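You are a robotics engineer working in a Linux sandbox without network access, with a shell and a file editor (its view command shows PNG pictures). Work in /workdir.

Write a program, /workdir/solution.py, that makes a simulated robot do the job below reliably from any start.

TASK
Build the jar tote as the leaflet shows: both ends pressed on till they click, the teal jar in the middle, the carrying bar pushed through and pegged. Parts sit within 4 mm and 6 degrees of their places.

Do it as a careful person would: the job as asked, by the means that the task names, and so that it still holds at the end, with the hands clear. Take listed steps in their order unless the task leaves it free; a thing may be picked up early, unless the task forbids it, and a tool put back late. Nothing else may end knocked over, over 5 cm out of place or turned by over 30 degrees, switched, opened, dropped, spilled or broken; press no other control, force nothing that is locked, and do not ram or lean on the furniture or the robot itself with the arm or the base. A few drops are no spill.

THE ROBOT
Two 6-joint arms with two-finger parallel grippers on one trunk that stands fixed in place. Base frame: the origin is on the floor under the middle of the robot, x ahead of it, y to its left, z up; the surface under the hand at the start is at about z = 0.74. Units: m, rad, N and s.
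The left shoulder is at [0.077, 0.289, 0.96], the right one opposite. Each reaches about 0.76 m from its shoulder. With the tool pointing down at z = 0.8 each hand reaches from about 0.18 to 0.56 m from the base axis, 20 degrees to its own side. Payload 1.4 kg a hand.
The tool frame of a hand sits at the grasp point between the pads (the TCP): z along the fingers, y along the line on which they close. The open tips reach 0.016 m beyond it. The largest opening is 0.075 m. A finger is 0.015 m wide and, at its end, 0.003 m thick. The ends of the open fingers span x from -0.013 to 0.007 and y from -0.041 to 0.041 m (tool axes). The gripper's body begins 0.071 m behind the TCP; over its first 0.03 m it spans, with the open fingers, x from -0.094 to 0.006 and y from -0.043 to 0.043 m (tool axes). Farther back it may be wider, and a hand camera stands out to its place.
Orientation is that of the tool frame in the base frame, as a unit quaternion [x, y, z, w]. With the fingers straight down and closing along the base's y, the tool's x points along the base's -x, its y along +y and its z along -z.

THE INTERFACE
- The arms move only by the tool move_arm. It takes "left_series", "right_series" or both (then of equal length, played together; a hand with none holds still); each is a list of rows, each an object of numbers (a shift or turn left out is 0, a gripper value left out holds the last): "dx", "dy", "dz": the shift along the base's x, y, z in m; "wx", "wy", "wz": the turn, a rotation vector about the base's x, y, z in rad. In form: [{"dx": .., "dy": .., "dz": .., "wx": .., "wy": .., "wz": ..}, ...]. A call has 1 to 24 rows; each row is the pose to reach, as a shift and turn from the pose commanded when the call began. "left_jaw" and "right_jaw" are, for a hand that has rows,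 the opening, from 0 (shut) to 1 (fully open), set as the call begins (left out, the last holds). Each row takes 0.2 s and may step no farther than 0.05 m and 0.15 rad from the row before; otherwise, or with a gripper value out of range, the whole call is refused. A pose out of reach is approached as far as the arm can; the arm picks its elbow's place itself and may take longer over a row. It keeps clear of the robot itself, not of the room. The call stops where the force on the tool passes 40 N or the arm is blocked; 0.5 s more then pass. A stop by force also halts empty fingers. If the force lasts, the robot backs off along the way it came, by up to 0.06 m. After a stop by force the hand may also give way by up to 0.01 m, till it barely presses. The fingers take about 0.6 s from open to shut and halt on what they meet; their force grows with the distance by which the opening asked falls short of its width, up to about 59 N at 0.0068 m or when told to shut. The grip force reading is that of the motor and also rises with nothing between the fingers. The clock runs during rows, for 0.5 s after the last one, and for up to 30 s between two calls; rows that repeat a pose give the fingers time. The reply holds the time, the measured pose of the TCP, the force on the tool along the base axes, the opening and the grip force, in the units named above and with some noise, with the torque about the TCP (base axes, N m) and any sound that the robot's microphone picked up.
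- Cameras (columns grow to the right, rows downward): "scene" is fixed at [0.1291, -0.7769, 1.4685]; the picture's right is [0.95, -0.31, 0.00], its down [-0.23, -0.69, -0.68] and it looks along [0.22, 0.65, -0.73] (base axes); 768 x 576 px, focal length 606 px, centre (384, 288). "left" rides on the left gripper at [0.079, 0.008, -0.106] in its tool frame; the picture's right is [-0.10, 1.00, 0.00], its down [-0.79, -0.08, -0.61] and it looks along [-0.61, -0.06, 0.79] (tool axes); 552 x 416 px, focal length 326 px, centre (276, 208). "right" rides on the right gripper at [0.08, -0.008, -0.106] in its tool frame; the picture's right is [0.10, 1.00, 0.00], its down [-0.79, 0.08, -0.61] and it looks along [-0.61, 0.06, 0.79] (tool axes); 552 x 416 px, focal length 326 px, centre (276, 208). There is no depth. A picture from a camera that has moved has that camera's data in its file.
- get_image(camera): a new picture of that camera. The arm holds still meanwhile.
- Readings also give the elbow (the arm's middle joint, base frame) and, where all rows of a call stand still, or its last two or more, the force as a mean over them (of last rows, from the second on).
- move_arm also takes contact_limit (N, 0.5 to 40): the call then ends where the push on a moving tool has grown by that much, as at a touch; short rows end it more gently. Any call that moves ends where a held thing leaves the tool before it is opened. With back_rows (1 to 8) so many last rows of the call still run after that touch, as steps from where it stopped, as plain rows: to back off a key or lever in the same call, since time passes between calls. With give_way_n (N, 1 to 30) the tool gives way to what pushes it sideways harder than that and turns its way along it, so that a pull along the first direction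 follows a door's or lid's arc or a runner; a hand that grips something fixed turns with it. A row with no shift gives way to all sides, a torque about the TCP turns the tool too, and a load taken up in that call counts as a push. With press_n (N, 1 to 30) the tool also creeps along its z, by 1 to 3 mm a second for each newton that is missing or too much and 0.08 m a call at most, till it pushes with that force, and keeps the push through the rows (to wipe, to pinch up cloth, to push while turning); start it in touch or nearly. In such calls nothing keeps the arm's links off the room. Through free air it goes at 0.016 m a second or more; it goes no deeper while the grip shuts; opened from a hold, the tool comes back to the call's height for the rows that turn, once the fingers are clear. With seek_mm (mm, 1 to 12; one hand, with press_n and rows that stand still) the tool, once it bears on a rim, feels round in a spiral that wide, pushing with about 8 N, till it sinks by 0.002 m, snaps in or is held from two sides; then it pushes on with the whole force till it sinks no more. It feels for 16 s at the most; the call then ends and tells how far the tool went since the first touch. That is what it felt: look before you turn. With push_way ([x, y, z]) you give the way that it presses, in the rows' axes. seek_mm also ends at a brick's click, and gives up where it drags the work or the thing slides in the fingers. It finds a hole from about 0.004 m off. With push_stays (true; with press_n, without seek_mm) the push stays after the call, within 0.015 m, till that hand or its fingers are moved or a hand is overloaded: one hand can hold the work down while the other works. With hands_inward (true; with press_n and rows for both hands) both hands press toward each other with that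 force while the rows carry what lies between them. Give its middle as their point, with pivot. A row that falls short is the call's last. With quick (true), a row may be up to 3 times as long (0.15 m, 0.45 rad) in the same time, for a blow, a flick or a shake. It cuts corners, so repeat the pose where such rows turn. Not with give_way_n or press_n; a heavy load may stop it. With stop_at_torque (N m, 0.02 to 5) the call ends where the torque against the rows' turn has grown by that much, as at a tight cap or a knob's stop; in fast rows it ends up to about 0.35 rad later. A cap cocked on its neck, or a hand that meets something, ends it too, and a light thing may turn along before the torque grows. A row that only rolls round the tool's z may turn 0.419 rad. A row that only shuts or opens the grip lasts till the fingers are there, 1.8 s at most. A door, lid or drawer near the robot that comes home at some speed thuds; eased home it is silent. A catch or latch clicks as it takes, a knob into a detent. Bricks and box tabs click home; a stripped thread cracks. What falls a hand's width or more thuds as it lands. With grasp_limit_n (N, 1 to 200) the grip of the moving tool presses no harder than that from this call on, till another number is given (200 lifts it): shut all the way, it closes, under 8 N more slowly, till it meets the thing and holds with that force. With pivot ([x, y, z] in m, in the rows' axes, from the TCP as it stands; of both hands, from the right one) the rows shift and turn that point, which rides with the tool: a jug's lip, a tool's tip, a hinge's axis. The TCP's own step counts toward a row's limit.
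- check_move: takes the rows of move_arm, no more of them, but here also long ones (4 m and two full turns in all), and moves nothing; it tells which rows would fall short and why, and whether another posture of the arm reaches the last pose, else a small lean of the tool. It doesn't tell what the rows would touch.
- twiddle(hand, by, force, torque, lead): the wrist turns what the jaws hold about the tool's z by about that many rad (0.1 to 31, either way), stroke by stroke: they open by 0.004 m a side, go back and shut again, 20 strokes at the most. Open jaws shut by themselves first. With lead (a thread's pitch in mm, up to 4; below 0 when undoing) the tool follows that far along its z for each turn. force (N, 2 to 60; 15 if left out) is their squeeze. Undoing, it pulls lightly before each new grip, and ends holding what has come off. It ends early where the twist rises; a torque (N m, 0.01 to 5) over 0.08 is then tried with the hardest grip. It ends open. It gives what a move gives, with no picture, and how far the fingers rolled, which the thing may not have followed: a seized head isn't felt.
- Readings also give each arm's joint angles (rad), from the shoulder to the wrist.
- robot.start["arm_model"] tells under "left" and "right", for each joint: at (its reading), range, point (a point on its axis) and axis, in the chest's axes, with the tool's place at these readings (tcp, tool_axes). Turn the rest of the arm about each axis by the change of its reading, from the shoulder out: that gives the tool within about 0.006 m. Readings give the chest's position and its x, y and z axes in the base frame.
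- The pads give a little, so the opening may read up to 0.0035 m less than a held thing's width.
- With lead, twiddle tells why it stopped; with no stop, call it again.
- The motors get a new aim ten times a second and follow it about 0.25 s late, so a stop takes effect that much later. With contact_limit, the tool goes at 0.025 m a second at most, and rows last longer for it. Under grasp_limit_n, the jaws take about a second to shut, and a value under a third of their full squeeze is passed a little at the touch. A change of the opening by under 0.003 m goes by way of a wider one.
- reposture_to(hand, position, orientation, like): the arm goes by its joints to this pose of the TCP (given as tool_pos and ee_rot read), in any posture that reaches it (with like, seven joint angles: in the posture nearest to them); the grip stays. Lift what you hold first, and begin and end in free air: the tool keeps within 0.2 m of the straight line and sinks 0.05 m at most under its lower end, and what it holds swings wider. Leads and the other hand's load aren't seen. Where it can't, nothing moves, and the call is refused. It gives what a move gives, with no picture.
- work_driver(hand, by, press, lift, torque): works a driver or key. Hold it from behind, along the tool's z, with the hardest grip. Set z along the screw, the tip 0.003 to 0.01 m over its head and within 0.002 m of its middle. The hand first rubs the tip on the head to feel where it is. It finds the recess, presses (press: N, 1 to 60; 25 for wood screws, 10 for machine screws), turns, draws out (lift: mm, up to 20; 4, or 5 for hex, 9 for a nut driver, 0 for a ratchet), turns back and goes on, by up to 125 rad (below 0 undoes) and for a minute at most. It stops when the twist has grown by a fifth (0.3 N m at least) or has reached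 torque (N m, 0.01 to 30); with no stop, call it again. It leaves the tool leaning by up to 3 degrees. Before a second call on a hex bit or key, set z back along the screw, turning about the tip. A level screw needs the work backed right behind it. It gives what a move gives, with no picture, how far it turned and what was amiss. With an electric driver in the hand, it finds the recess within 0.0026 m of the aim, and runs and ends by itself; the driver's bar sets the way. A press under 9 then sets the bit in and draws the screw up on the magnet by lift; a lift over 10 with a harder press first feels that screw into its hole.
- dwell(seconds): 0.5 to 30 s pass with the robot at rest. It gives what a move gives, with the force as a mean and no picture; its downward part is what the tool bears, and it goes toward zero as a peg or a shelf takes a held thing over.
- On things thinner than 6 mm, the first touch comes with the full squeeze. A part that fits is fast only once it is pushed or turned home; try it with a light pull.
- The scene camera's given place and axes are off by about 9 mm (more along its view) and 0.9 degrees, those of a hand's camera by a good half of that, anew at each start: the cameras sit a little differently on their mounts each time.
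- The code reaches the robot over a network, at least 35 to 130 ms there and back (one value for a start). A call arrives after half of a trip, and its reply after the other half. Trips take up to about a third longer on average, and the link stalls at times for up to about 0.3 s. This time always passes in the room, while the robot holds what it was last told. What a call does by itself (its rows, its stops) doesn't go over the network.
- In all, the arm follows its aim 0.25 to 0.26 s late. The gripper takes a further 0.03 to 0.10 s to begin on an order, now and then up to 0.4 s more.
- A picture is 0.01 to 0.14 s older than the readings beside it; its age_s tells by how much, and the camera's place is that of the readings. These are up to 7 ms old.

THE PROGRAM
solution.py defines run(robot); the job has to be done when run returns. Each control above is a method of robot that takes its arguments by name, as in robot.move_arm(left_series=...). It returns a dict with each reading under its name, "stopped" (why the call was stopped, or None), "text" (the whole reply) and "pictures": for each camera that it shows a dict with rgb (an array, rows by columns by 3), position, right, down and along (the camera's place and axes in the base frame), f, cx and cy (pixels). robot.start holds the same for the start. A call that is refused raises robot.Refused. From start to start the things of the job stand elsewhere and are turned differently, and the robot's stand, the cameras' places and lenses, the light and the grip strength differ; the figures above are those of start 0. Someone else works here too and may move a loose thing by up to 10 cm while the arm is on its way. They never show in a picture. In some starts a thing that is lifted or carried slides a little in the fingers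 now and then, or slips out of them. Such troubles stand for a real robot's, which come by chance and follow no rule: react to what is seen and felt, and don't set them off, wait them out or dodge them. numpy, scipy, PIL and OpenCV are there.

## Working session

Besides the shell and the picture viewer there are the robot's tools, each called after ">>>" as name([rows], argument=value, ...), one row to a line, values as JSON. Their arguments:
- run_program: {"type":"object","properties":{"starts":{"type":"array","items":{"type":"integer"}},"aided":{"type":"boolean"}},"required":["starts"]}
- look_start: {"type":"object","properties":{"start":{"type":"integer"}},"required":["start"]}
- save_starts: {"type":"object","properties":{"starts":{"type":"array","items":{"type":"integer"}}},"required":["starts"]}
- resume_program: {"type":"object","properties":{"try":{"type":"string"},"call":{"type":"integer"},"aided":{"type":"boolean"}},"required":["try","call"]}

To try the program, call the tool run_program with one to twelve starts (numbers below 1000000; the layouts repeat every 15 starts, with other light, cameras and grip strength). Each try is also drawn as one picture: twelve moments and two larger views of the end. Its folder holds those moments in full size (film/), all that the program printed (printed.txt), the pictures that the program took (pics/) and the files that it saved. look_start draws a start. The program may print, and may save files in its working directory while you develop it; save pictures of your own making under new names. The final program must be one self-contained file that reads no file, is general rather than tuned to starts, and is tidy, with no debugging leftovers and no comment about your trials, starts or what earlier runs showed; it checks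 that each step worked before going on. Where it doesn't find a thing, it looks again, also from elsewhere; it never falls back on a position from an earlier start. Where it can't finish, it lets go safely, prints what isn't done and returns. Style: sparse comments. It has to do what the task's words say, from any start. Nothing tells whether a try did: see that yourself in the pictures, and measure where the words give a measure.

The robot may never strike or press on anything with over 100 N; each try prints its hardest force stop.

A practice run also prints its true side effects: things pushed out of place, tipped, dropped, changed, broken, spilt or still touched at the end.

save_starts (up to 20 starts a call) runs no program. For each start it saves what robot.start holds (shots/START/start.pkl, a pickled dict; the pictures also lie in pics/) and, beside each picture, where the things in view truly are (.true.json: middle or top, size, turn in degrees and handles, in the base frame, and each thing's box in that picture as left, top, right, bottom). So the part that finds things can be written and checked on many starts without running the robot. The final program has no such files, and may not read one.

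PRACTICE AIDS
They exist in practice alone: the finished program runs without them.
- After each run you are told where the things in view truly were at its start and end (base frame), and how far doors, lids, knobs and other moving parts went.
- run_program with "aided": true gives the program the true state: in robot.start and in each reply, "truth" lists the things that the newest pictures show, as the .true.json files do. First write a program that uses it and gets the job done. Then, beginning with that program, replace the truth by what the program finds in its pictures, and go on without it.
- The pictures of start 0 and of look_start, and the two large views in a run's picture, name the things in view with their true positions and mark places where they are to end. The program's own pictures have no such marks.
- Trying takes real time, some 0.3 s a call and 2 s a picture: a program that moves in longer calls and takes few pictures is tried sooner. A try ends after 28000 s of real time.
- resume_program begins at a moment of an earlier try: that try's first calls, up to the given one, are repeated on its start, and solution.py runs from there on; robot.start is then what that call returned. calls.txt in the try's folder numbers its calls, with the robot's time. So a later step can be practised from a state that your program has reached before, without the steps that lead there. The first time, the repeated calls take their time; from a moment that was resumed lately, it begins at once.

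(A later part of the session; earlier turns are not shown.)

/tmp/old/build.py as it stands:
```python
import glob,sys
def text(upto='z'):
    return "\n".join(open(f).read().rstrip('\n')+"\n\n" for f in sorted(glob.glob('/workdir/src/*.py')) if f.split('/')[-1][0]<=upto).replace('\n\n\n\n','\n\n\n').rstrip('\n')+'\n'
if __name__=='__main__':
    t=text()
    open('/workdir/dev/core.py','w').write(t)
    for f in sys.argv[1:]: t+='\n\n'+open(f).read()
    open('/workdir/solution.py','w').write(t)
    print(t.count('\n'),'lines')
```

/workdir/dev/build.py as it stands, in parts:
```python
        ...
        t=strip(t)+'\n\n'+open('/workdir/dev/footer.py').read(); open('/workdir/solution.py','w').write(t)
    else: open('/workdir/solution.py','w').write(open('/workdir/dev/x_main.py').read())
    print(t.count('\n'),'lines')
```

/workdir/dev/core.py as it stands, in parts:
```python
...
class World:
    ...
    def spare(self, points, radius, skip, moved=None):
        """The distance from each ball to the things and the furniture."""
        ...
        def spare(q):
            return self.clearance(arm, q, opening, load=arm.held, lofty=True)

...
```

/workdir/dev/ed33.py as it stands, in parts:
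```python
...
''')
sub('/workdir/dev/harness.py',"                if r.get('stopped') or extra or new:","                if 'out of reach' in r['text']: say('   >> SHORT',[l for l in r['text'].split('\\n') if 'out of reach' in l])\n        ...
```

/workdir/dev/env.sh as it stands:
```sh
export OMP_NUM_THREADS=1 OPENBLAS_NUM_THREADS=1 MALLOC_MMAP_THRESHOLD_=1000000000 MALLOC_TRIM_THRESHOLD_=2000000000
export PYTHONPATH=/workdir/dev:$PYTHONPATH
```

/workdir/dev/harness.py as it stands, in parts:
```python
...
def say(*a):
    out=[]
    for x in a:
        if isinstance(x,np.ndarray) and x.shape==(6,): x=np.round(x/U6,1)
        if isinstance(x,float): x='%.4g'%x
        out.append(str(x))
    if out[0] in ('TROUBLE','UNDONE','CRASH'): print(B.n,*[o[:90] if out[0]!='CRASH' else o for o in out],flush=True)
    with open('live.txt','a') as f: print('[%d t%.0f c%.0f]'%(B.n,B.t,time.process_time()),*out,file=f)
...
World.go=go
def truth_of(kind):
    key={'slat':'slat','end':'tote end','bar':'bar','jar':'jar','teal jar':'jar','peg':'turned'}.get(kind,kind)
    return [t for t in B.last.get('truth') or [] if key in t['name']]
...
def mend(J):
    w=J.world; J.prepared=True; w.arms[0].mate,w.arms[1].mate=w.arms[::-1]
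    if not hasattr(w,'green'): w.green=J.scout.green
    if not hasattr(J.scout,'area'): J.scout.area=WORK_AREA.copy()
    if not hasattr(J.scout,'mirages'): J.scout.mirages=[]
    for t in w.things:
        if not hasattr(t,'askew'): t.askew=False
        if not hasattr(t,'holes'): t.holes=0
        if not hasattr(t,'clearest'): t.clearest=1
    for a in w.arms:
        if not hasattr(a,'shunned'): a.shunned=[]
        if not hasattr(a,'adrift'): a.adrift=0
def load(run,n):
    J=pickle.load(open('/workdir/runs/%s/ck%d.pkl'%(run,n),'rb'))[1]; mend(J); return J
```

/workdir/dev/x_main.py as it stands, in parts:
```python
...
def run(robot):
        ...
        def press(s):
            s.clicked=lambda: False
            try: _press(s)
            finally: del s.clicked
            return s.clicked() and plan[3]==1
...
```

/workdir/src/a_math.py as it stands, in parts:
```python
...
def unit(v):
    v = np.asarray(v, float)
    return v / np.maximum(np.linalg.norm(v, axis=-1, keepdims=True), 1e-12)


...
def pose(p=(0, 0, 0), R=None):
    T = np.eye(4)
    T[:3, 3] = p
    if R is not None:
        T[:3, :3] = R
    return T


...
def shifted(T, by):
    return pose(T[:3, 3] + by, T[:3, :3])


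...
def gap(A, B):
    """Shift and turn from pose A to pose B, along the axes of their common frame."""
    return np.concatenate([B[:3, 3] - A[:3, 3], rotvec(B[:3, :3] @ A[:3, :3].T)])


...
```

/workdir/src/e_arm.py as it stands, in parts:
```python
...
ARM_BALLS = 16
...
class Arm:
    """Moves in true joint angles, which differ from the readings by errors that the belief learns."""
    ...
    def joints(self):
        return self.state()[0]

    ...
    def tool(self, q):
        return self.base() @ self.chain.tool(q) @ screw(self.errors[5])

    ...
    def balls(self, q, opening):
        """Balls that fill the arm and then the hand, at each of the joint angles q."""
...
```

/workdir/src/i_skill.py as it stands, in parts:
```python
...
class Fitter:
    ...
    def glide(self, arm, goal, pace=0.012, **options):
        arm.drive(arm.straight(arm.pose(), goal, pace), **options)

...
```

```bash
cd /workdir; cat src/i_skill.py
```

```text
# ---------------------------------------------------------------- taking and fitting

class Fitter:
    def __init__(self, world):
        self.world = world

    def glide(self, arm, goal, pace=0.012, **options):
        arm.drive(arm.straight(arm.pose(), goal, pace), **options)

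    def settle(self, arm, goal, within=0.001):
        for _ in range(3):
            if norm(gap(arm.pose(), goal)[:3]) > within:
                self.glide(arm, goal)

    def rise(self, arm):
        """Takes a hand straight up as far as there is room, since what it has lost may stand right under it."""
        q = arm.solve(np.array([shifted(arm.pose(), up * EZ) for up in np.linspace(0, 0.08, 9)]))
        spare = self.world.clearance(arm, np.nan_to_num(q), arm.opening)
        free = np.logical_and.accumulate((arm.room(q) > 0.03) & (spare > min(spare[0], 0.01) - MM))
        if free[1]:
            self.glide(arm, arm.tool(q[free][-1]))

    def make_room(self):
        """Where the robot has kept an arm from meeting the other, that other one gives way."""
        for arm in self.world.arms:
            asked, arm.mate.hemmed = arm.mate.hemmed, False
            if asked and not (arm.held and arm.held.site):
                with suppress(Trouble):
                    self.rise(arm)
                with suppress(Trouble):
                    self.world.park(arm, ask=False)

    def confirm(self, arm, thing):
        """Whether a hand's camera shows a thing where it is believed to be; None if it is hidden."""
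        before, misses = carry(inv(arm.pose()), thing.middle()), thing.misses
        seen = self.world.look(arm.camera, thing)
        trace('confirm', (carry(inv(arm.pose()), thing.middle()) - before) / MM)
        if thing.misses > misses:
            thing.misses += 2
            return False
        # The tote stands in for a part that lies hidden in it.
        marks = {thing, *self.world.all("floor")} if thing.parent is None and self.world.in_tote(thing) else {thing}
        return None if marks.isdisjoint(seen) else norm(carry(inv(arm.pose()), thing.middle()) - before) < 0.01

    def clasp(self, arm, thing, grasp):
        world = self.world

        def tool(back=0.0, above=0.0):
            return shifted(thing.pose() @ grasp.take @ pose(-back * EZ), above * EZ)

        if arm.mate.held is not thing:
            world.park(arm.mate)
        world.go(arm, arm.solve(tool(BACK, ABOVE)), jaw=grasp.opening)
        hover, looks = arm.pose(), [self.confirm(arm, thing)]
        if False not in looks:
            self.glide(arm, tool(BACK))
            looks.append(self.confirm(arm, thing))
        if False in looks or not any(looks):
            self.glide(arm, hover)
            thing.misses += 2 * (looks == [None, None])
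            raise Trouble(f"the {thing.kind} is not where it was")
        self.glide(arm, tool(), 0.006)
        self.settle(arm, tool(), 0.0015)
        trace('at grasp', gap(tool(), arm.pose()))
        arm.grip(0)
        trace('width', arm.opening)
        if abs(arm.opening + 0.001 - grasp.width) > 0.004:
            arm.grip(grasp.opening)
            self.glide(arm, tool(BACK))
            self.glide(arm, hover)
            raise Trouble(f"the fingers missed the {thing.kind}")

    def lift(self, arm, least):
        """Takes a thing straight up, and on till it is clear of its neighbours if the arm reaches so far."""
        goals = np.array([shifted(arm.pose(), up * EZ) for up in least + np.linspace(0, 0.04, 5)])
        q = arm.solve(goals)
        spare = np.minimum(self.world.clearance(arm, np.nan_to_num(q), arm.opening, load=arm.held), 0.016)
        reached = np.logical_and.accumulate(arm.room(q) > 0.03)
        self.glide(arm, goals[np.where(reached, spare - 0.5 * MM * np.arange(len(q)), -1).argmax()], 0.008, free=False)

    def pick(self, arm, thing, grasp):
        least = 0.045 if thing.parent is None else 0.07
        self.clasp(arm, thing, grasp)
        self.seize(arm, thing, grasp)
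        if thing.site is None:
            self.lift(arm, least)
        self.world.look(arm.camera, thing)

    def seize(self, arm, thing, grasp):
        """The fingers have shut on a thing, which centres and squares it between them."""
        belief = self.world.belief
        belief.attach(thing, arm)
        arm.held = thing
        expected = inv(grasp.hold)
        if grasp.tip:
            thing.place = expected
        frame = np.linalg.solve(thing.sway(), adjoint(arm.pose() @ pose(PAD)))
        belief.loosen(thing.slot, frame * doubt((0.5, 3, 4 if grasp.tip else 0.5), (4, 0.7, 4)))
        there = adjoint(pose(-PAD))
        information = there.T @ np.diag(np.array([0, 1, 0, 1, 0, 1]) / doubt(0.25, 0.5) ** 2) @ there
        belief.learn(thing, arm, expected, information)

    def way_off(self, arm):
        """The shift by which open fingers leave a thing; a stretched arm also draws them in."""
        T = arm.pose()
        inward = unit((arm.chain.points[0] - T[:3, 3]) * (1, 1, 0))
        inward -= T[:3, 1] * (T[:3, 1] @ inward)
        shifts = [share * (ABOVE * way_out(T) + back * inward) for share in (1, 0.5, 0) for back in (0, 0.015, 0.03)]
        return shifts[np.minimum(arm.room(arm.solve(np.array([shifted(T, shift) for shift in shifts]))), 0).argmax()]

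    def release(self, arm, base):
        """Lets go, opening as wide as there is room for on the way off."""
        world, thing = self.world, arm.held
        path = arm.solve(np.array([shifted(arm.pose(), shift) for shift in np.linspace(0, self.way_off(arm), 8)]))
        room = world.clearance(arm, np.nan_to_num(path), arm.opening + 0.016, [thing]).min()
        arm.grip(arm.opening + np.clip(2 * room + 0.012, 0.007, 0.016))
        arm.held = None
        world.belief.attach(thing, base)
        world.belief.loosen(thing.slot, doubt(1, 1))

    def leave(self, arm):
        self.glide(arm, shifted(arm.pose(), self.way_off(arm)), 0.006)

    def regrasp(self, arm, sites):
        """Lays the thing in a hand down, or passes it to the other, so that it can then go to one of the sites."""
        world, thing, hold = self.world, arm.held, inv(arm.held.place)
        cost, *meeting = passing(world, arm, thing, hold, arm.opening, *onward(world, arm.mate, thing, sites))
        for tilt in (0, 0.2, 0.4, 0.8):
            places, costs = stopovers(world, thing, sites, tilt)
            costs = costs[:, None] + laying(world, arm, thing, hold, arm.opening, places)
            trace('regrasp', tilt, cost, costs.min(initial=np.inf), len(places))
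            if sites and cost < costs.min(initial=np.inf):
                return self.hand_over(arm, *meeting)
            if np.isfinite(costs).any():
                best, turn = np.unravel_index(costs.argmin(), costs.shape)
                return self.set_down(arm, places[best] @ ALIKE[thing.kind][turn])
        raise Trouble(f"no free spot for the {thing.kind}")

    def hand_over(self, giver, q, grasp, turn):
        world, thing, taker = self.world, giver.held, giver.mate
        world.park(taker)
        world.go(giver, q)
        world.look(giver.camera, thing)
        thing.place = thing.place @ turn
        self.clasp(taker, thing, grasp)
        giver.grip(giver.opening + 0.016)
        giver.held = None
        self.seize(taker, thing, grasp)
        self.glide(giver, giver.pose() @ pose(-(BACK + ABOVE) * EZ), 0.008)
        world.park(giver)
        world.look(taker.camera, thing)

    def set_down(self, arm, place):
        world, thing = self.world, arm.held
        world.park(arm.mate)
        world.go(arm, arm.solve(shifted(place, ABOVE * EZ) @ inv(thing.place)))
        world.look(arm.camera, thing)
        self.glide(arm, place @ inv(thing.place), 0.006, free=False)
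        self.release(arm, None)
        world.belief.loosen(thing.slot, world.slack(thing) / 3)
        self.leave(arm)
        world.look(arm.camera, thing)


class Insertion:
    """Takes the thing in a hand to its site and into it."""

    def __init__(self, fitter, arm, site, arrived=False):
        self.fitter, self.world, self.arm, self.site, self.thing = fitter, fitter.world, arm, site, arm.held
        if self.thing.site is None and not arrived:
            turn = inv(ALIKE[site.kind][placing(self.world, arm, site).argmin()])
        else:
            turn = straightening(site.kind, inv(site.pose()) @ self.thing.pose())
        self.thing.place = self.thing.place @ turn
        self.planned, self.watcher, self.spoilt = inv(self.thing.place), None, []
        self.seen, self.blind, self.floor = set(), True, site.floor
        self.gates = self.world.all("end") if site.kind == "bar" else []
        arm.heard = ""

    def tool(self, step):
        """Where the tool must be for the thing to be at a step of its way in."""
        spin = yaw_of((self.planned @ self.thing.place)[:3, 0]) if self.thing.kind in ROUND else 0
        return self.site.pose() @ step @ flat(0, 0, 0, spin) @ inv(self.thing.place)

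    def aside(self):
        return norm(np.cross(self.site.miss(self.thing, self.site.ready), self.site.way)).max()

    def lag(self, step):
        return (self.site.miss(self.thing, step) @ self.site.way).max()

    def doubt(self):
        base = self.site.base
        keys = carry(inv(base.pose()) @ self.thing.pose(), self.site.keys)
        return unsure(self.world.belief.spread(self.thing, base), keys, self.site.place[:3, :3] @ self.site.way)

    def rocked(self):
        """How far, at its hole, an end leans at the most."""
        return max((0.146 * abs(end.place[0, 2]) for end in self.gates), default=0)

    def clicked(self):
        return self.site.kind == "end" and "snap" in self.arm.heard

    def tell(self, word, step):
        trace('  ', word, (self.site.miss(self.thing, step) / MM).round(1).tolist(), 'tilt', (rotvec((inv(self.site.pose() @ step) @ self.thing.pose())[:3, :3]) / DEG).round(1),
              'sd %.2f' % (self.doubt() / MM), [round(e.place[0, 2] * 146, 1) for e in self.gates] or '', 'F', np.round(self.arm.reply[self.arm.hand + '_force'], 1))

    def look(self, camera=None):
        """Where the watching hand misses the thing, the holding one looks too, and takes over if it sees the site."""
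        camera, marks = camera or self.watcher or self.arm.camera, {self.site.base, *self.gates}
        seen = self.world.look(camera, self.thing, *marks)
        if camera is self.watcher and self.thing not in seen:
            self.spoilt = self.spoilt[-2:] + [camera.pose()[:3, 3]]
        if self.thing.misses and self.arm.held and camera is self.watcher:
            own = self.world.look(self.arm.camera, self.thing, *marks)
            self.watcher = camera if marks.isdisjoint(own) else None
            seen += own
        self.seen.update(seen)
        self.blind = marks.isdisjoint(seen)

    def run(self):
        arm, site = self.arm, self.site
        self.world.park(arm.mate)
        if self.thing.site is None:
            self.world.go(arm, arm.solve(self.tool(site.hover)))
        self.look(arm.camera)
        self.tell('hover', site.hover)
        if self.thing.misses or site.base.misses:
            self.post_watcher(0)
        self.check()
        trail = arm.trail.copy()
        try:
            self.fit()
        except Trouble:
            # What the arm has learnt while it touched something does not hold in free air.
            arm.trail = trail
            self.back_off()
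            raise
        self.let_go()

    def fit(self):
        arm, site, glide = self.arm, self.site, self.fitter.glide
        glide(arm, self.tool(site.backed(0.009)))
        for attempt in range(6):
            self.look()
            self.post_watcher(attempt)
            self.tell('high', site.backed(0.009))
            self.line_up()
            if self.goes_in():
                return
            glide(arm, self.tool(site.backed(0.009)), 0.004, free=False)
            if self.clicked():
                # An end that bore on a rim may drop in only as the hand eases off.
                return glide(arm, self.tool(np.eye(4)), 0.004, free=False)
            self.unsettle()
            self.look(arm.camera)
        raise Trouble(f"the {site.name} does not go in")

    def back_off(self):
        """Draws a loose part straight back till it is clear of the tote."""
        arm, site = self.arm, self.site
        self.unsettle()
        back = np.clip(-self.lag(site.hover), 0.012, norm(gap(site.hover, site.stages[-1][-1])[:3]))
        goal = shifted(arm.pose(), site.pose()[:3, :3] @ site.way * back)
        for _ in range(3):
            if self.thing.site is None and arm.opening > 0.004:
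                with suppress(Trouble):
                    return self.fitter.glide(arm, goal, 0.004, free=False)

    def check(self):
        for thing in (self.thing, self.site.base, self.floor):
            if thing.misses > 1:
                raise Trouble(f"the {thing.kind} is not where it was")
        if self.site.kind == "peg" and abs((inv(self.floor.pose()) @ self.site.pose())[0, 3]) < 0.1275:
            raise Trouble("the bar's hole lies under the end")

    def sighted(self):
        return self.thing in self.seen and not self.blind

    def post_watcher(self, failures):
        """While it is unsure how the thing lies to its site, the other hand looks from new sides."""
        world, site = self.world, self.site
        afresh = failures % 2 or (site.kind == "peg" and not self.watcher)
        for views in range(3):
            unseen = self.thing.misses or site.base.misses or not self.sighted()
            if unseen or self.doubt() > 0.85 * site.play * (1 + views / 5) or (afresh and not views):
                home = self.tool(site.stages[-1][-1])
                sweep = self.arm.solve(np.array([self.tool(site.hover), home, shifted(home, ABOVE * way_out(home))]))
                keys, way = carry(site.pose() @ site.ready, site.keys), site.pose()[:3, :3] @ site.way
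                camera = world.watch(self.arm.mate, self.thing, site.base, keys, way, sweep, spoilt=self.spoilt)
                self.watcher = camera or self.watcher
                self.look()
                self.tell('view', site.backed(0.009))
        self.check()
        if not self.sighted():
            raise Trouble(f"the {site.name} cannot be seen going in")

    def line_up(self):
        arm, site = self.arm, self.site
        for stroke in range(6):
            if stroke:
                self.fitter.glide(arm, self.tool(site.backed(0.005)), 0.004)
            self.fitter.glide(arm, self.tool(site.ready), 0.003)
            self.tell('near', site.ready)
            if self.lag(site.ready) > 0.007:
                raise Trouble(f"something is in the {site.name}'s way")
            if self.aside() < site.play * (1 + stroke / 4):
                self.look()
                self.tell('seen', site.ready)
                if self.aside() < site.play * (1 + stroke / 4):
                    return

    def enter(self):
        """Feeds the thing in, stage by stage; False if it is held up on the way."""
        arm, site, last = self.arm, self.site, self.site.ready
        for number, stage in enumerate(site.stages):
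            steps = [last] + [shifted(step, site.draw() * (number > 0)) for step in stage]
            path = [arm.straight(self.tool(a), self.tool(b), max(0.002, norm(gap(a, b)[:3]) / 10))
                    for a, b in zip(steps, steps[1:])]
            arm.drive(np.concatenate(path), free=False)
            last = steps[-1]
            self.tell('in', last)
            if site.kind == "end":
                return self.press()
            self.unsettle(gap(steps[0], last)[:3])
            if site.kind == "peg":
                site.base.place, last = site.base.place @ pose(last[0, 3] * EX), shifted(last, -last[0, 3] * EX)
            self.look()
            self.tell('seen', last)
            lost = site.base.misses or self.thing.misses or (self.gates and self.blind)
            if (np.inf if lost else self.lag(last)) > site.lags[number] or self.rocked() > 0.0045:
                return False
        return True

    def goes_in(self):
        try:
            return self.enter()
        except Trouble:
            if self.arm.opening < 0.004:
                raise
            return self.clicked()

    def press(self):
        goal = self.tool(np.eye(4))
        point, last = carry(goal, PAD), 0
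        for force in (4, 8, 12, 16):
            pushes = np.outer(np.linspace(last, force, 4)[1:], np.r_[-EZ, np.cross(point, -EZ)])
            self.arm.drive(np.repeat(self.arm.solve(goal)[None], 3, 0), pushes, free=False)
            self.tell('press %d' % force, np.eye(4))
            last = force
            if self.clicked():
                return True
        return False

    def unsettle(self, stroke=np.zeros(3)):
        """A touch may have shifted the floor, mostly along the stroke, and the bar that lies loose in it."""
        along = self.site.pose()[:3, :3] @ stroke * (1, 1, 0)
        along = np.r_[unit(along) * min(0.4 * norm(along), 0.004), 0, 0, 0]
        self.world.belief.loosen(self.floor.slot, np.c_[np.diag(doubt((1, 1, 0), (0, 0, 0.4))), along])
        for end in self.gates:
            self.world.belief.loosen(end.slot, self.world.slack(end) / 4)
        if self.site.base is not self.floor:
            self.world.belief.loosen(self.site.base.slot, doubt((1.5, 0.4, 0.2), (0.5, 0.05, 0.1)))

    def let_go(self):
        """Leaves the part in its seat, and sees that it stays there."""
        world, arm, thing = self.world, self.arm, self.thing
        with suppress(Trouble):
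            self.fitter.glide(arm, arm.pose(), free=False)
        self.fitter.release(arm, self.floor)
        with suppress(Trouble):
            self.fitter.leave(arm)
        world.seat(thing, self.site)
        self.unsettle()
        self.seen.clear()
        for camera in filter(None, (arm.camera, self.watcher)):
            self.look(camera)
        for watcher in (arm, arm.mate):
            if thing.misses:
                world.seat(thing, self.site)
            if thing.misses or thing not in self.seen or not (thing.kind == "bar" or self.site.holds(thing, 2.5 * MM)):
                self.seen.add(world.examine(watcher, thing, *self.gates) and thing)
        for bar in world.all("bar") if self.site.name in ("bar", "peg") else ():
            world.belief.loosen(bar.slot, world.slack(bar) / 2)
            world.examine(arm, bar, thing, *world.all("end"))
            trace('bar at', bar.place[:3, 3] / MM, bar.misses)
        trace('left', self.site.offset(thing), thing.misses, thing in self.seen)
        if thing.misses > 1:
            world.forget(thing)
            raise Trouble(f"the {thing.kind} did not stay in its place")
        if thing.kind != "bar" and not self.site.holds(thing):
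            thing.site = None
            raise Trouble(f"the {thing.kind} does not sit well")
```

```bash
cd /workdir/runs; for r in 064 065 066 067; do echo == $r; cat ${r}_start430/solution.py | head -40 | cut -c1-220; cat ${r}_start430/printed.txt | cut -c1-260 | head -20; done; cat ../dev/t_aim.py
```

```text
== 064
def show(r):
    print(" | ".join(l for l in r["text"].split("\n") if not any(w in l for w in ("torque", "elbow:", "chest", "allow", "mean"))))
def run(robot):
    show(robot.start)
time: 107.2 | left_tool_pos: [0.4224, -0.1869, 0.9013] | left_ee_rot: [0.654, 0.632, -0.305, 0.283] | left_force: [-4.2, 5.5, 4.4] | left_grip_width: 0.0434 | left_grasp_force: 58.8 | left_joint angles: [0.813, 0.974, 0.0, 0.866, 0.628, 0.99, -0.581] | right_t
== 065
def show(r):
    print(" | ".join(l for l in r["text"].split("\n") if not any(w in l for w in ("torque", "elbow:", "chest", "allow", "mean"))))
def run(robot):
    show(robot.start)
time: 115.8 | left_tool_pos: [0.4218, -0.1777, 0.8668] | left_ee_rot: [0.651, 0.648, -0.295, 0.265] | left_force: [2.9, -0.7, 6.4] | left_grip_width: 0.0606 | left_grasp_force: 7.0 | left_joint angles: [0.81, 0.993, 0.0, 0.942, 0.579, 1.012, -0.579] | right_to
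== 066
def run(robot):
    print(robot.start["left_tool_pos"], robot.start["left_force"], robot.start["text"].split("\n")[-1])
[0.4226, -0.1874, 0.9079] [-4.6, 6.9, 11.4] chest axes: [[1.0, 0.0, 0.0002], [0.0, 1.0, -0.0001], [-0.0002, 0.0001, 1.0]]
== 067
def run(robot):
    print([l for l in robot.start["text"].split("\n") if "reach" in l])
    r = robot.move_arm(left_series=[{"dz": 0.01 * k} for k in range(1, 7)])
    print(robot.start["left_tool_pos"], r["left_tool_pos"], r.get("heard"))
['left hand out of reach, approached as far as the arm can: row 2 (row 2: the arm would meet the other arm; short by 0.006 m and 0.017 rad)']
[0.4226, -0.1874, 0.9079] [0.4126, -0.1684, 0.9072] snap
import pickle,sys,numpy as np
np.set_printoptions(precision=0,suppress=True,linewidth=200)
run,hand,a,b=sys.argv[1],sys.argv[2],int(sys.argv[3]),int(sys.argv[4])
f=open(f'/workdir/runs/{run}/drives.pkl','rb')
while 1:
    try: d=pickle.load(f)
    except EOFError: break
    if d['h']==hand and a<=d['n']<=b and d['free']:
        print(d['n'],d['held'],(d['aim']-d['read'])*1000,'trail',d['trail'][:,0]*1000,'miss',(d['path'][-1]-d['q'])*1000)
```

```bash
cd /workdir/runs; sed -n 55,72p 063_start430/calls.txt | cut -c1-400; cat 067_start430/calls.txt | tail -3 | cut -c1-300; cat 063_start430/printed.txt; ls ../shots | tr '\n' ' '
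```

```text
55 109.3 s move_arm
56 110.1 s move_arm
57 111.8 s move_arm
58 112.6 s move_arm
59 112.7 s get_image
60 112.9 s get_image
61 115.8 s move_arm
62 118.0 s move_arm
63 120.1 s move_arm
64 122.5 s move_arm
65 125.4 s move_arm
66 128.7 s move_arm
67 131.2 s move_arm
68 133.6 s move_arm
69 136.0 s move_arm
70 137.4 s move_arm
71 144.1 s move_arm
72 146.7 s move_arm
52 103.4 s move_arm
53 104.6 s move_arm
54 106.3 s move_arm
Setback: the right arm was stopped: out of reach.
Setback: the right arm was stopped: out of reach.
Setback: the right arm was stopped: out of reach.
Setback: the right arm was stopped: out of reach.
Setback: the right arm was stopped: out of reach.
Setback: the right arm was stopped: out of reach.
Setback: the right arm was stopped: out of reach.
Setback: the right arm was stopped: out of reach.
Setback: the right arm was stopped: out of reach.
Setback: the left arm was stopped: stopped in row 4 (left hand): the held thing left the tool; the commanded pose is now the measured one.
Not done: end, lower slat, lower slat, upper slat, upper slat, jar, teal jar, jar, bar's first end, peg, peg
0 1 10 11 12 13 14 2 3 4 401 5 6 7 8 9 
```

```bash
cd /workdir; cat src/f_world.py
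```

```text
# ---------------------------------------------------------------- the room: looking and moving in it

STOCK = {"floor": 1, "stand": 1, "end": 2, "slat": 4, "bar": 1, "block": 1, "teal jar": 1, "jar": 2, "peg": 2}
FAR = 0.04
PLATFORM = Shape().box(-200, 169, -460, 460, 0, 132, BLACK).done(0.1)
POLE = Shape().lathe([(42, 0), (42, 900)], BLACK, -40, 0, 12).done(0.3)
LEAFLET = Shape().loft([[(0, y, 0), (200, y, 275), (300, y, 0)] for y in (-330, 330)], WHITE).done(0.1)
WALL = Shape().box(-500, 1000, 0, 300, 0, 900, WHITE).done(0.3)
# A loose peg tips or rolls at the lightest touch, so it counts as larger than it is.
PEG_BERTH = Shape().lathe([(8, 0), (11, 20), (11, 57)], DARK, sides=12).done()
CLEAR_SIGHT = unit((-0.32, 0, 1))


def trace(*a):
    pass


def sound(found):
    return found.count >= 10 and found.support > 0.5 and found.support + found.colour > 1.0


def backing(found):
    return (found.support - 0.6) * found.count


def unsure(spread, points, way):
    """The largest standard deviation that a spread of twists gives any of the points; along the way it counts less."""
    levers = (np.eye(3) - 0.7 * np.outer(way, way)) @ np.array([np.c_[np.eye(3), -skew(point)] for point in points])
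    return np.sqrt(np.linalg.eigvalsh(levers @ spread @ levers.transpose(0, 2, 1)).max())


def holes_agree(view, T, blockers):
    """Votes on whether a bar's holes run as the pose T has them; its outline is the same a quarter turn on."""
    votes = 0
    for face, tip in itertools.product((EZ, -EZ, EY, -EY), (-EX, EX)):
        X = carry(T, np.outer(np.r_[108:124:4, 128:137] * MM, tip) + 0.0079 * face)
        pixels = -unit(X[-5]) @ T[:3, :3] @ face * 0.007 * view.f / X[-5, 2]
        if pixels > 3 and view.sees(X, blockers).all():
            shades = view.sample(view.tones, view.project(X))[:, 2]
            holed = abs(shades[4:] - np.median(shades[:4])).max() > 0.6
            votes += 1 if holed == bool(face[2]) else -1
    return votes


class World:
    def __init__(self, robot):
        self.robot, self.belief, self.rng = robot, Belief(), np.random.default_rng(1)
        self.arms = [Arm(robot, hand, self.belief) for hand in HANDS]
        self.arms[0].mate, self.arms[1].mate = self.arms[::-1]
        self.scene = Camera("scene", robot.start["pictures"]["scene"])
        self.belief.join(self.scene, doubt((7, 7, 12), 0.8))
        self.things = []
        # Until the table's edges have been seen, the wall and the leaflet count as close by.
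        self.wall, self.leaflet = 0.44, (0.6, -0.07)
        self.green = np.zeros(GRID.shape[:2], bool)

    def add(self, kind, place, sigma):
        thing = Thing(kind, SHAPES[kind], place)
        self.belief.join(thing, sigma)
        self.things.append(thing)
        return thing

    def forget(self, thing):
        self.things.remove(thing)
        self.belief.leave(thing)

    def lose(self, thing):
        """A thing is not where it was. One that carries others is kept, but may be anywhere near."""
        if self.riders(thing):
            self.belief.loosen(thing.slot, doubt((40, 40, 0.15), (0.05, 0.05, 12)), keep=0)
            thing.hits = 0
            for each in [thing] + self.riders(thing):
                each.misses = 0
        else:
            self.forget(thing)

    def seat(self, thing, site):
        """A seat holds a part more exactly than pictures show it, except in the ways that it leaves free."""
        usual = doubt(1.5, 1.5)
        share = site.snug ** 2 / (site.snug ** 2 + usual ** 2)
        middle = pose(thing.shape.middle)
        thing.site, thing.place = site, stepped(site.goal @ middle, share * site.offset(thing)) @ inv(middle)
        self.belief.loosen(thing.slot, usual * np.sqrt(share), keep=0)

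    def tow_pegs(self):
        """Pegs go along with the bar that they stand in."""
        for bar, peg in itertools.product(self.all("bar"), self.all("peg")):
            if bar.site and peg.site:
                peg.place[0, 3] = carry(inv(peg.parent.pose()), bar.middle())[0] + peg.site.goal[0, 3]

    def all(self, kind):
        return [thing for thing in self.things if thing.kind == kind]

    def in_tote(self, thing):
        floor, = self.all("floor")
        return (abs(carry(inv(floor.pose()) @ thing.pose(), thing.shape.probes)[:, :2]) < (0.13, 0.055)).all(1).any()

    def riders(self, thing, apart=()):
        """The parts that sit in a thing, and those that sit in them."""
        direct = [part for part in self.things if part.parent is thing and part not in apart]
        return direct + [rider for part in direct for rider in self.riders(part, apart)]

    def robot_parts(self, camera, eye):
        """The solids and balls of the robot as a camera at the pose eye has them."""
        solids, balls, back = [], [], inv(eye)
        for arm in self.arms:
            own = arm is camera.parent
            tool = inv(camera.place) if own else back @ arm.pose()
            solids += [(fingers(round(arm.opening / MM)), tool, MM), (PALM, tool, 2 * MM)]
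            if not own:
                balls.append(arm.balls(arm.joints()[None], arm.opening)[0, :ARM_BALLS + 9])
        balls = np.concatenate(balls)
        return solids, np.c_[carry(back, balls[:, :3]), balls[:, 3]]

    def stage(self, thing, eye, parts, apart=()):
        """A thing with its riders as a camera at the pose eye has it: its shape, its pose and what may hide it."""
        back, members = inv(eye), [thing] + self.riders(thing, apart)
        whole = Cluster([(each.shape, inv(thing.pose()) @ each.pose()) for each in members]) if members[1:] else thing.shape
        solids = parts[0] + [(other.shape, back @ other.pose(), 0.7 * MM) for other in self.things if other not in members]
        centres = np.array([carry(T, shape.middle) for shape, T, _ in solids + [(whole, back @ thing.pose(), 0)]])
        radii = np.array([shape.radius for shape, _, _ in solids] + [whole.radius + 0.02])
        cones = np.arcsin(np.minimum(radii / norm(centres), 1)) + np.pi * (radii > norm(centres))
        angles = np.arccos(np.clip(unit(centres) @ unit(centres[-1]), -1, 1))
        near = (angles < cones + cones[-1]) & (norm(centres) - radii < norm(centres[-1]) + radii[-1])
        return whole, back @ thing.pose(), ([solid for solid, keep in zip(solids, near) if keep], parts[1])

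    def picture(self, camera):
        picture = self.robot.get_image(camera=camera.name)["pictures"][camera.name]
        if camera.parent is not None:
            camera.parent.note(camera_pose(picture) @ inv(camera.given))
        view, eye = View(picture, camera.table), camera.pose()
        loads = [(arm.held.shape, inv(eye) @ arm.held.pose(), 0) for arm in self.arms if arm.held and arm is not camera.parent]
        view.covered = view.silhouette(*self.robot_parts(camera, eye)) * (1 - view.silhouette(loads, margin=14))
        return view

    def slack(self, thing):
        """How far a thing may have gone unnoticed, along its parent's axes; one column a way."""
        if thing.parent is None:
            ways = doubt((8, 8, 5 * thing.askew), (5 * thing.askew, 5 * thing.askew, 6))
        elif thing.parent in self.arms:
            ways = doubt((5, 0.3, 5), (0.5, 6, 0.5))
        elif thing.kind == "end":
            return np.array([[0.0855, 0, 0, 0, 1, 0]]).T * 3 * DEG
        elif thing.site is not None and thing.site.name == "bar":
            ways = doubt(0.5, 0.2)
        else:
            ways = doubt(3, 3)
        lengthwise = {"slat": 0.015, "bar": 0.025}.get(thing.kind, 0) * (1 if thing.site is None else 0.25)
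        return np.c_[np.diag(ways), np.r_[lengthwise * thing.place[:3, 0], 0, 0, 0]]

    def slips(self, thing):
        """Moves in the fingers, in a thing's own frame: swings about the pads, and slides under its weight."""
        down = unit(thing.parent.pose()[2, :3] * (-1, 0, -1))
        swings = [turned(thing.place, angle * DEG * EY, PAD) for angle in sorted(range(-30, 31, 2), key=abs)]
        return inv(thing.place) @ (swings + [shifted(thing.place, far * MM * down) for far in range(2, 25, 2)])

    def vagueness(self, thing, camera, point=None):
        """How unsure it is, across the line of sight, where a camera has a point that goes with a thing."""
        X = carry(inv(camera.pose()), thing.middle() if point is None else point)
        across = skew(unit(X)) @ np.c_[np.eye(3), -skew(X)]
        return np.sqrt(np.trace(across @ self.belief.spread(thing, camera) @ across.T))

    def sight(self, view, camera, thing, focus):
        """Looks for one thing where it is expected. None if it is out of sight, else whether it is there."""
        eye = camera.pose()
        shape, expected, blockers = self.stage(thing, eye, self.robot_parts(camera, eye), focus)
        spread = self.belief.spread(thing, camera)
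        if self.vagueness(thing, camera) > 0.008:
            if STOCK[thing.kind] > 1 and self.vagueness(self.all("floor")[0], camera, thing.middle()) > 0.008:
                return None
            found = max((view.find(shape, expected, spread, blockers, self.rng) for _ in range(3)),
                        key=lambda found: found.support * (found.count > 20))
            share = found.count / view.whole(shape, found.pose)
            if found.support < 0.7 or (share < 0.4 and not (thing in focus and found.support > 0.85 and found.count > 50)):
                return None if share < 0.6 else False
        else:
            found = view.find(shape, expected, spread, blockers, self.rng)
        if found.count < 14:
            return None
        plain = found.count > min(100, 0.3 * view.whole(shape, found.pose))
        slipped = thing.parent in self.arms and not sound(found)
        if plain and (thing in focus or found.support < 0.7):
            own = thing.parent is not None and thing.parent is camera.parent
            least = 0.8 if thing.parent in self.arms and not own else 0.68
            for scale in (1,) if sound(found) else (1, 1, 2, 3) if own else (1, 1, 1):
                slack = scale * adjoint(inv(eye)) @ thing.sway() @ self.slack(thing)
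                wide = view.find(shape, expected, spread + slack @ slack.T, blockers, self.rng)
                gain = backing(wide._replace(count=min(wide.count, found.count))) - backing(found)
                if sound(wide) and wide.support > least and gain > max(7, 0.06 * found.count) and wide.count > 0.6 * found.count:
                    trace('   wide', thing.kind, '%.2f %d -> %.2f %d' % (found.support, found.count, wide.support, wide.count), gap(found.pose, wide.pose))
                    self.belief.loosen(thing.slot, scale * self.slack(thing))
                    found = wide
                    break
        if plain and sound(found) and thing.kind == "bar" and (thing.site or (thing.parent is None and thing in focus)):
            found = self.sweep(view, camera, thing, found, spread, blockers, False) or found
        elif plain and slipped and not (sound(found) and found.support > 0.85):
            found = self.sweep(view, camera, thing, found._replace(pose=expected), spread, blockers, True) or found
        thing.score = found[3:]
        if not sound(found):
            return False if plain else None
        self.belief.loosen(thing.slot, self.slack(thing)[:, :6] / 120)
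        self.accept(thing, camera, found)
        thing.clearest = max(thing.clearest, found.support)
        if thing.kind == "bar" and thing.site is None:
            thing.holes = np.clip(thing.holes + holes_agree(view, found.pose, blockers), -4, 4)
        return True

    def sweep(self, view, camera, thing, found, spread, blockers, lost):
        """Tries moves that a search may overlook, a lost thing's slips or else shifts along its edges, for a better fit."""
        if lost:
            moves, gain = self.slips(thing), 5 if thing.parent is camera.parent else 15
        else:
            reach, gain = (20, 5) if thing.site else (48, 7)
            moves = [pose(x * MM * EX) for x in sorted(range(-reach, reach + 1, 4), key=abs)]
        slack = adjoint(inv(camera.pose())) @ thing.sway() @ self.slack(thing) * (1 if lost else 0.5)
        fits = [view.align(thing.shape, start, start, spread + slack @ slack.T, blockers, lost) for start in found.pose @ moves]
        best, move = max(zip(fits, moves), key=lambda pair: backing(pair[0]))
        if sound(best) and best.support > 0.75 and backing(best) > gain + max(backing(found), 0 if lost else backing(fits[0])):
            trace('   swept', thing.kind, '%.2f %d -> %.2f %d' % (found.support, found.count, best.support, best.count), unscrew(move))
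            thing.place = thing.place @ move
            self.belief.loosen(thing.slot, self.slack(thing))
            return best
        return None

    def accept(self, thing, camera, found):
        """Learns from a sighting, allowing for the shape itself being a little unsure."""
        frame = adjoint(found.pose @ pose(thing.shape.middle))
        sigma = 0.12 * MM * np.r_[np.ones(3), np.ones(3) / thing.shape.radius]
        share = np.linalg.inv(np.eye(6) + found.information @ (frame * sigma ** 2) @ frame.T)
        self.belief.learn(thing, camera, found.pose, share @ found.information, share @ found.pull)

    def check(self, view, camera, things, focus=()):
        """Corrects the belief by a picture, the things that show most first; returns those that it confirms."""
        eye, seen, sizes = camera.pose(), [], {}
        parts = self.robot_parts(camera, eye)
        for thing in things:
            riding = thing.parent in self.things and thing not in focus
            if not riding and view.frames(carry(inv(eye) @ thing.pose(), thing.shape.probes)).sum() + len(self.riders(thing)) > 0:
                sizes[thing] = len(view.outline(*self.stage(thing, eye, parts, focus), 8).points)
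        queue = sorted(filter(sizes.get, sizes), key=sizes.get, reverse=True)
        vague = {thing for thing in queue if self.vagueness(thing, camera) > 0.008}
        while queue:
            self.tow_pegs()
            thing = queue.pop(0)
            there = self.sight(view, camera, thing, focus)
            if there:
                thing.hits, thing.misses = thing.hits + 1, 0
                seen.append(thing)
            elif thing in vague and queue:
                # It gets a second turn once the others have told how the camera stands.
                vague.remove(thing)
                queue.append(thing)
            elif there is not None:
                thing.misses += 1
        return seen

    def look(self, camera, *focus):
        near = [thing for thing in self.things if any(
            norm(thing.middle() - other.middle()) < 0.1 + thing.shape.radius for other in focus)]
        return self.check(self.picture(camera), camera, near, focus)

    def see_fingers(self, arm, view):
        """The fingers in their own camera's picture tell how it sits on the hand."""
        shape = fingers(round(arm.opening / MM))
        spread = self.belief.spread(arm, arm.camera)
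        found = view.find(shape, inv(arm.camera.place), spread, ([], np.zeros((0, 4))), self.rng)
        if found.support > 0.6:
            self.belief.learn(arm, arm.camera, found.pose, found.information / 2, found.pull / 2)

    def aimed(self, arm, eyes, targets, rolls):
        """Tool poses that put a hand's camera at the eyes, with the targets clear of the fingers."""
        sight = unit(targets - eyes)
        side = unit(np.cross(EZ, sight))
        side = side * np.cos(rolls)[:, None] + np.cross(sight, side) * np.sin(rolls)[:, None]
        T = np.tile(np.eye(4), (len(eyes), 1, 1))
        T[:, :3, :3] = np.dstack([np.cross(side, sight), side, sight]) @ np.array([np.cross(EY, CLEAR_SIGHT), EY, CLEAR_SIGHT])
        T[:, :3, 3] = eyes - T[:, :3, :3] @ arm.camera.place[:3, 3]
        return T

    def bare(self, points):
        """Whether points lie over the part of the table that has been seen to be free of strange things."""
        columns, rows = np.moveaxis(np.round((points - GRID[0, 0]) / 0.01).astype(int)[..., :2], -1, 0)
        inner = cv2.erode(cv2.dilate(self.green.astype(np.uint8), np.ones((3, 3))), np.ones((7, 7)), borderValue=0)
        return inner[np.clip(rows, 0, len(inner) - 1), np.clip(columns, 0, inner.shape[1] - 1)] > 0

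    def intruding(self, balls):
        """How far balls dip toward the rest of the table, where anything may lie."""
        strange = ~self.bare(balls[..., :3]) & (balls[..., 0] > 0.27)
        return (np.maximum(TABLE + 0.07 - balls[..., 2] + balls[..., 3], 0) * strange).max(-1)

    def spare(self, points, radius, skip, moved=None):
        """The distance from each ball to the things and the furniture."""
        solids = [(PEG_BERTH if thing.kind == "peg" and thing.parent is None else thing.shape,
                   (moved or {}).get(thing, thing.pose())) for thing in self.things if thing not in skip]
        solids += [(PLATFORM, pose(TABLE * EZ)), (POLE, pose(TABLE * EZ)), (WALL, pose((0, self.wall, TABLE))),
                   (LEAFLET, pose((*self.leaflet, TABLE)))]
        room = np.full(len(points), FAR)
        for shape, T in solids:
            near = np.nonzero(points[:, 2] - radius < carry(T, shape.corners)[:, 2].max() + FAR)[0]
            local = carry(inv(T), points[near])
            box = norm(np.maximum(np.maximum(shape.low - local, local - shape.high), 0))
            close = box - radius[near] < room[near]
            if close.any():
                near, box = near[close], box[close]
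                apart = shape.apart(local[close])
                room[near] = np.minimum(room[near], np.where(box > 0, np.maximum(apart, box), apart) - radius[near])
        return room

    def clearance(self, arm, q, opening, skip=(), load=None, lofty=False, moved=None):
        """The least distance from an arm and its load to all else, for each row of joint angles."""
        balls = arm.balls(q, opening)
        balls[:, :ARM_BALLS, 3] += 0.008
        hand, upper = balls[:, ARM_BALLS:ARM_BALLS + 28, None], balls[:, None, :4]
        limits = [2 * (norm(hand[..., :3] - upper[..., :3]) - hand[..., 3] - upper[..., 3] - 0.004).min((1, 2))]
        limits += [norm((q - posture) * LEVERS) - 0.02 for posture in arm.shunned]
        if load is not None:
            tools = arm.tool(q) @ load.place
            probes = load.shape.probes @ tools[:, :3, :3].transpose(0, 2, 1) + tools[:, None, :3, 3]
            limits.append((norm(probes[:, :, None] - balls[:, None, :12, :3]) - balls[:, None, :12, 3]).min((1, 2)) + 0.01)
            balls = np.concatenate([balls, np.dstack([probes, np.zeros(probes.shape[:2])])], 1)
        points, radius = balls[..., :3].reshape(-1, 3), balls[..., 3].ravel()
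        height = points[:, 2] - radius - TABLE
        room = np.minimum(0.28 * height if lofty else height + 0.003, self.spare(points, radius, [arm.held, *skip], moved))
        other = arm.mate
        theirs = other.balls((moved or {}).get(other, other.joints())[None], other.opening)[0]
        for group in np.split(theirs, [6, 12, ARM_BALLS + 5]):
            centre = group[:, :3].mean(0)
            near = np.nonzero(norm(points - centre) - radius < (norm(group[:, :3] - centre) + group[:, 3]).max() + FAR)[0]
            apart = (cdist(points[near], group[:, :3]) - group[:, 3]).min(1)
            room[near] = np.minimum(room[near], apart - radius[near] - 0.012)
        return np.min([room.reshape(len(q), -1).min(1)] + limits, 0)

    def stations(self, arm, ends):
        """Joint angles to travel by: raised and drawn-back copies of the ends, and poses all over the table."""
        base, poses = arm.chain.points[0], []
        for T in arm.tool(ends):
            inward = unit((base - T[:3, 3]) * (1, 1, 0))
            poses += [shifted(T, up * EZ + back * inward) for up in (0.03, 0.055, 0.08, 0.13, 0.2) for back in (0, 0.04, 0.1)]
            poses += [shifted(T, -back * T[:3, 2]) for back in (0.04, 0.1)]
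            poses += [stepped(T, self.rng.normal(size=6) * doubt(40, 12) + np.r_[0.07 * EZ, 0, 0, 0]) for _ in range(12)]
        for _ in range(90):
            turn, out, high, lean, spin = self.rng.uniform((-1.3, 0.2, 0.93, 0, -2), (1.3, 0.45, 1.15, 1.1, 2))
            R = rot(EZ * turn) @ rot(-EY * lean) @ rot(EZ * spin) @ arm.chain.home[:3, :3]
            poses.append(pose((base[0] + out * np.cos(turn), base[1] + out * np.sin(turn), high), R))
        for T in arm.tool(np.linspace(*ends, 42)[1:-1]):
            poses.append(shifted(T, self.rng.uniform((-0.1, -0.1, 0), (0.06, 0.1, 0.12))))
        q = arm.solve(np.array(poses))
        q = np.r_[q, ends[0] + np.array([[1, 0, 0, 0, 0, 0], [0, 0, 0, 0, 0, 1], [1, 0, 0, 0, 0, 1]]) * (ends[1] - ends[0])]
        return q[arm.room(q) > 0.04]

    def exposure(self, arm, q):
        """The cost of holding a load high up, or near the table's edge, at each row of joint angles."""
        if arm.held is None:
            return np.zeros(len(q))
        places = arm.tool(q) @ arm.held.place
        points = arm.held.shape.probes @ places[:, :3, :3].transpose(0, 2, 1) + places[:, None, :3, 3]
        return 3 * np.maximum(points[..., 2].min(1) - TABLE - 0.1, 0) + 2 * np.maximum(0.33 - points[..., 0].mean(1), 0)

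    def route(self, arm, goal, opening):
        """Joint angles to pass on the way to the goal; the margin asked for grows away from both ends."""
        ends = np.array([arm.joints(), goal])

        def spare(q):
            return self.clearance(arm, q, opening, load=arm.held, lofty=True)

        def clear(q, margin):
            allowed = (least + 5 * margin * cdist(q * LEVERS, ends * LEVERS)).min(1)
            return spare(q) >= np.minimum(margin, allowed)

        def snag(a, b, margin):
            q = np.linspace(a, b, int(norm((b - a) * LEVERS) / 0.012) + 3)[1:-1]
            for some in np.split(q[np.argsort(np.arange(len(q)) % 4, kind="stable")], [(len(q) + 3) // 4]):
                tight = some[~clear(some, margin)] if len(some) else some
                if len(tight):
                    return tight[len(tight) // 2]
            return None

        least = np.minimum(spare(ends), 0.02) - 0.0025
        if snag(*ends, 0.025) is None:
            return ends
        for margin, care in ((0.025, 1), (0.025, 0.3), (0.016, 0.3), (0.016, 0), (0.009, 0), (0.009, 0)):
            nodes = self.stations(arm, ends)
            nodes = np.r_[ends, nodes[clear(nodes, margin)]]
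            lengths, known = cdist(nodes * LEVERS, nodes * LEVERS), set()
            cost = lengths + 0.06 + care * np.maximum.outer(*2 * [self.exposure(arm, nodes)]) * (0.5 + 3 * lengths)
            for _ in range(150):
                before = dijkstra(cost, indices=1, return_predecessors=True)[1]
                if before[0] < 0:
                    break
                way = [0]
                while way[-1] != 1:
                    way.append(before[way[-1]])
                for a, b in zip(way, way[1:]):
                    tight = None if (a, b) in known else snag(nodes[a], nodes[b], margin)
                    if tight is not None:
                        # Other legs that pass close by are likely to be blocked as well.
                        far = norm((nodes - tight) * LEVERS)
                        foot = (far[:, None] ** 2 - far ** 2 + lengths ** 2) / (2 * lengths + 1e-9)
                        past = far[:, None] ** 2 - foot ** 2 + (foot - np.clip(foot, 0, lengths)) ** 2
                        cost += 0.15 * np.exp(-past / 0.035 ** 2) * (cost > 0)
                        cost[a, b] = cost[b, a] = 0
                        break
                    known.add((a, b))
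                else:
                    return nodes[way]
        return None

    def go(self, arm, goal, jaw=None, ask=True):
        """Takes an arm through free air to the joint angles; the other one is asked to make way if it must."""
        if arm.room(goal) < 0:
            raise Trouble(f"out of the {arm.hand} arm's reach")
        opening = arm.opening if jaw is None else jaw
        way = self.route(arm, goal, opening)
        if way is None and ask:
            self.park(arm.mate, ask=False)
            way = self.route(arm, goal, opening)
        if way is None:
            raise Trouble(f"no way for the {arm.hand} arm")
        arm.follow(way, jaw)

    def park(self, arm, ask=True):
        if abs(arm.joints() - arm.rest).max() > 0.1 and not (arm.held and arm.held.site):
            self.go(arm, arm.rest, ask=ask)

    def telling(self, camera, eye, thing, apart):
        """The information on a thing's twist about the base origin that a picture from eye would give."""
        parts, lens = self.robot_parts(camera, eye), camera.lens
        shape, T, blockers = self.stage(thing, eye, parts, apart)
        outline = lens.outline(shape, T, blockers)
        if outline.rim.sum() < 20:
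            return np.zeros((6, 6))
        # A dark rim does not show against dark things behind it.
        dark = [(other.shape, inv(eye) @ other.pose(), 0) for other in self.all("floor") + self.all("bar") if other is not thing]
        shows = (outline.paint != DARK) | ~outline.rim
        beyond = 3 * (carry(T, outline.points) + np.pad(outline.normal, ((0, 0), (0, 1))) * MM)
        shows[~shows] = lens.sees(beyond[~shows], (parts[0] + dark, parts[1]))
        back = adjoint(inv(eye))
        return back.T @ lens.evidence(outline, T, shows)[0] @ back * shows.mean()

    def watch(self, watcher, thing, base, points, way, sweep, nearest=0.1, spoilt=()):
        """Takes a free hand's camera to where it best tells how a thing lies to a base.

        It stays clear of the sweep of the other arm and its load, and of the sides where views were spoilt, as by glare.
        """
        arm, rng, count = watcher.mate, self.rng, 3000
        turn, rise, far, roll = rng.uniform((-np.pi, 0.1, 0.11, -2.5), (np.pi, 1.2, 0.33, 2.5), (count, 4)).T
        targets = rng.dirichlet(np.ones(len(points)), count) @ points
        eyes = targets + far[:, None] * np.c_[np.cos(turn) * np.cos(rise), np.sin(turn) * np.cos(rise), np.sin(rise)]
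        q = watcher.solve(self.aimed(watcher, eyes, targets + rng.normal(size=(count, 3)) * 0.12 * far[:, None], roll))
        alike = unit(eyes - targets) @ unit(np.reshape(spoilt, (-1, 3)) - points.mean(0)).T > np.cos(25 * DEG)
        q = q[(watcher.room(q) > 0.08) & (cdist(eyes, points).min(1) > nearest) & ~alike.any(1)][:400]
        for joints in sweep:
            moved = {arm: joints, arm.held: arm.held and arm.tool(joints) @ arm.held.place}
            if len(q):
                q = q[self.clearance(watcher, q, watcher.opening, lofty=True, moved=moved) > 0.018]
        H = self.belief.sway(thing) - self.belief.sway(base)
        around = adjoint(pose(points.mean(0)))
        spread = H @ self.belief.P @ H.T + (around * doubt(0.6, 0.2) ** 2) @ around.T
        loose = np.linalg.inv((around * doubt(3, 0.5) ** 2) @ around.T)
        scores = []
        for T in watcher.tool(q[:50]):
            held, fixed = (self.telling(watcher.camera, T @ watcher.camera.place, each, [thing]) for each in (thing, base))
            between = held @ np.linalg.solve(held + fixed + loose, fixed + loose)
            scores.append(unsure(np.linalg.solve(np.eye(6) + spread @ between, spread), points, way))
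        trace('watch', len(q), np.sort(scores)[:4] / MM)
        for best in np.argsort(scores)[:3]:
            route = self.route(watcher, q[best], watcher.opening)
            if route is not None:
                watcher.follow(route)
                return watcher.camera
        return None

    def examine(self, watcher, thing, *others):
        """Looks at a thing, and at others that show, from where it is best seen."""
        floor, = self.all("floor")
        points = carry(thing.pose(), thing.shape.probes[:2])
        self.watch(watcher, thing, floor, points, 0 * EZ, [watcher.mate.joints()], 0.17)
        return thing in self.look(watcher.camera, thing, floor, *others)
```

```bash
cd /workdir/dev; . ./env.sh; cp x_main.py x_main_068.py; python - <<'E'
t=open('x_main.py').read()
t=t.replace("""            s.clicked=lambda: False
""","""            m=s.arm.mate
            try:
                for _ in range(12):
                    a=s.arm.balls(s.arm.joints()[None],s.arm.opening)[0][6:ARM_BALLS]; b=m.balls(m.joints()[None],m.opening)[0][6:]
                    d=cdist(a[:,:3],b[:,:3])-a[:,3:]-b[:,3]; i,j=np.unravel_index(d.argmin(),d.shape)
                    goal=shifted(m.pose(),0.012*unit((a[i,:3]-b[j,:3])*(1,1,0)))
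                    things=w.spare(b[:,:3],b[:,3],[]).min()
                    say('crowd',d.min(),things)
                    if things<0.02 or d.min()>0.15: break
                    s.fitter.glide(m,goal)
            except Trouble as e: say('crowded',e); m.hemmed=False
            s.clicked=lambda: False
""")
open('x_main.py','w').write(t)
t=open('harness.py').read()
if 'make_room' not in t:
    t=t.replace("def truth_of(kind):","""_room=Fitter.make_room
def make_room(f):
    if any(a.hemmed for a in f.world.arms): say('MAKE ROOM',[a.hemmed for a in f.world.arms])
    _room(f)
Fitter.make_room=make_room
_halt=Arm.halt
def halt(a,path,aim):
    say('HALT',a.hand,gap(a.chain.tool(a.read),a.chain.tool(aim))); _halt(a,path,aim)
Arm.halt=halt
def truth_of(kind):""")
    t=t.replace("        if not hasattr(a,'adrift'): a.adrift=0\n","        if not hasattr(a,'adrift'): a.adrift=0\n        if not hasattr(a,'hemmed'): a.hemmed=False\n")
    open('harness.py','w').write(t)
E
python build.py
```

```text
2817 lines
```

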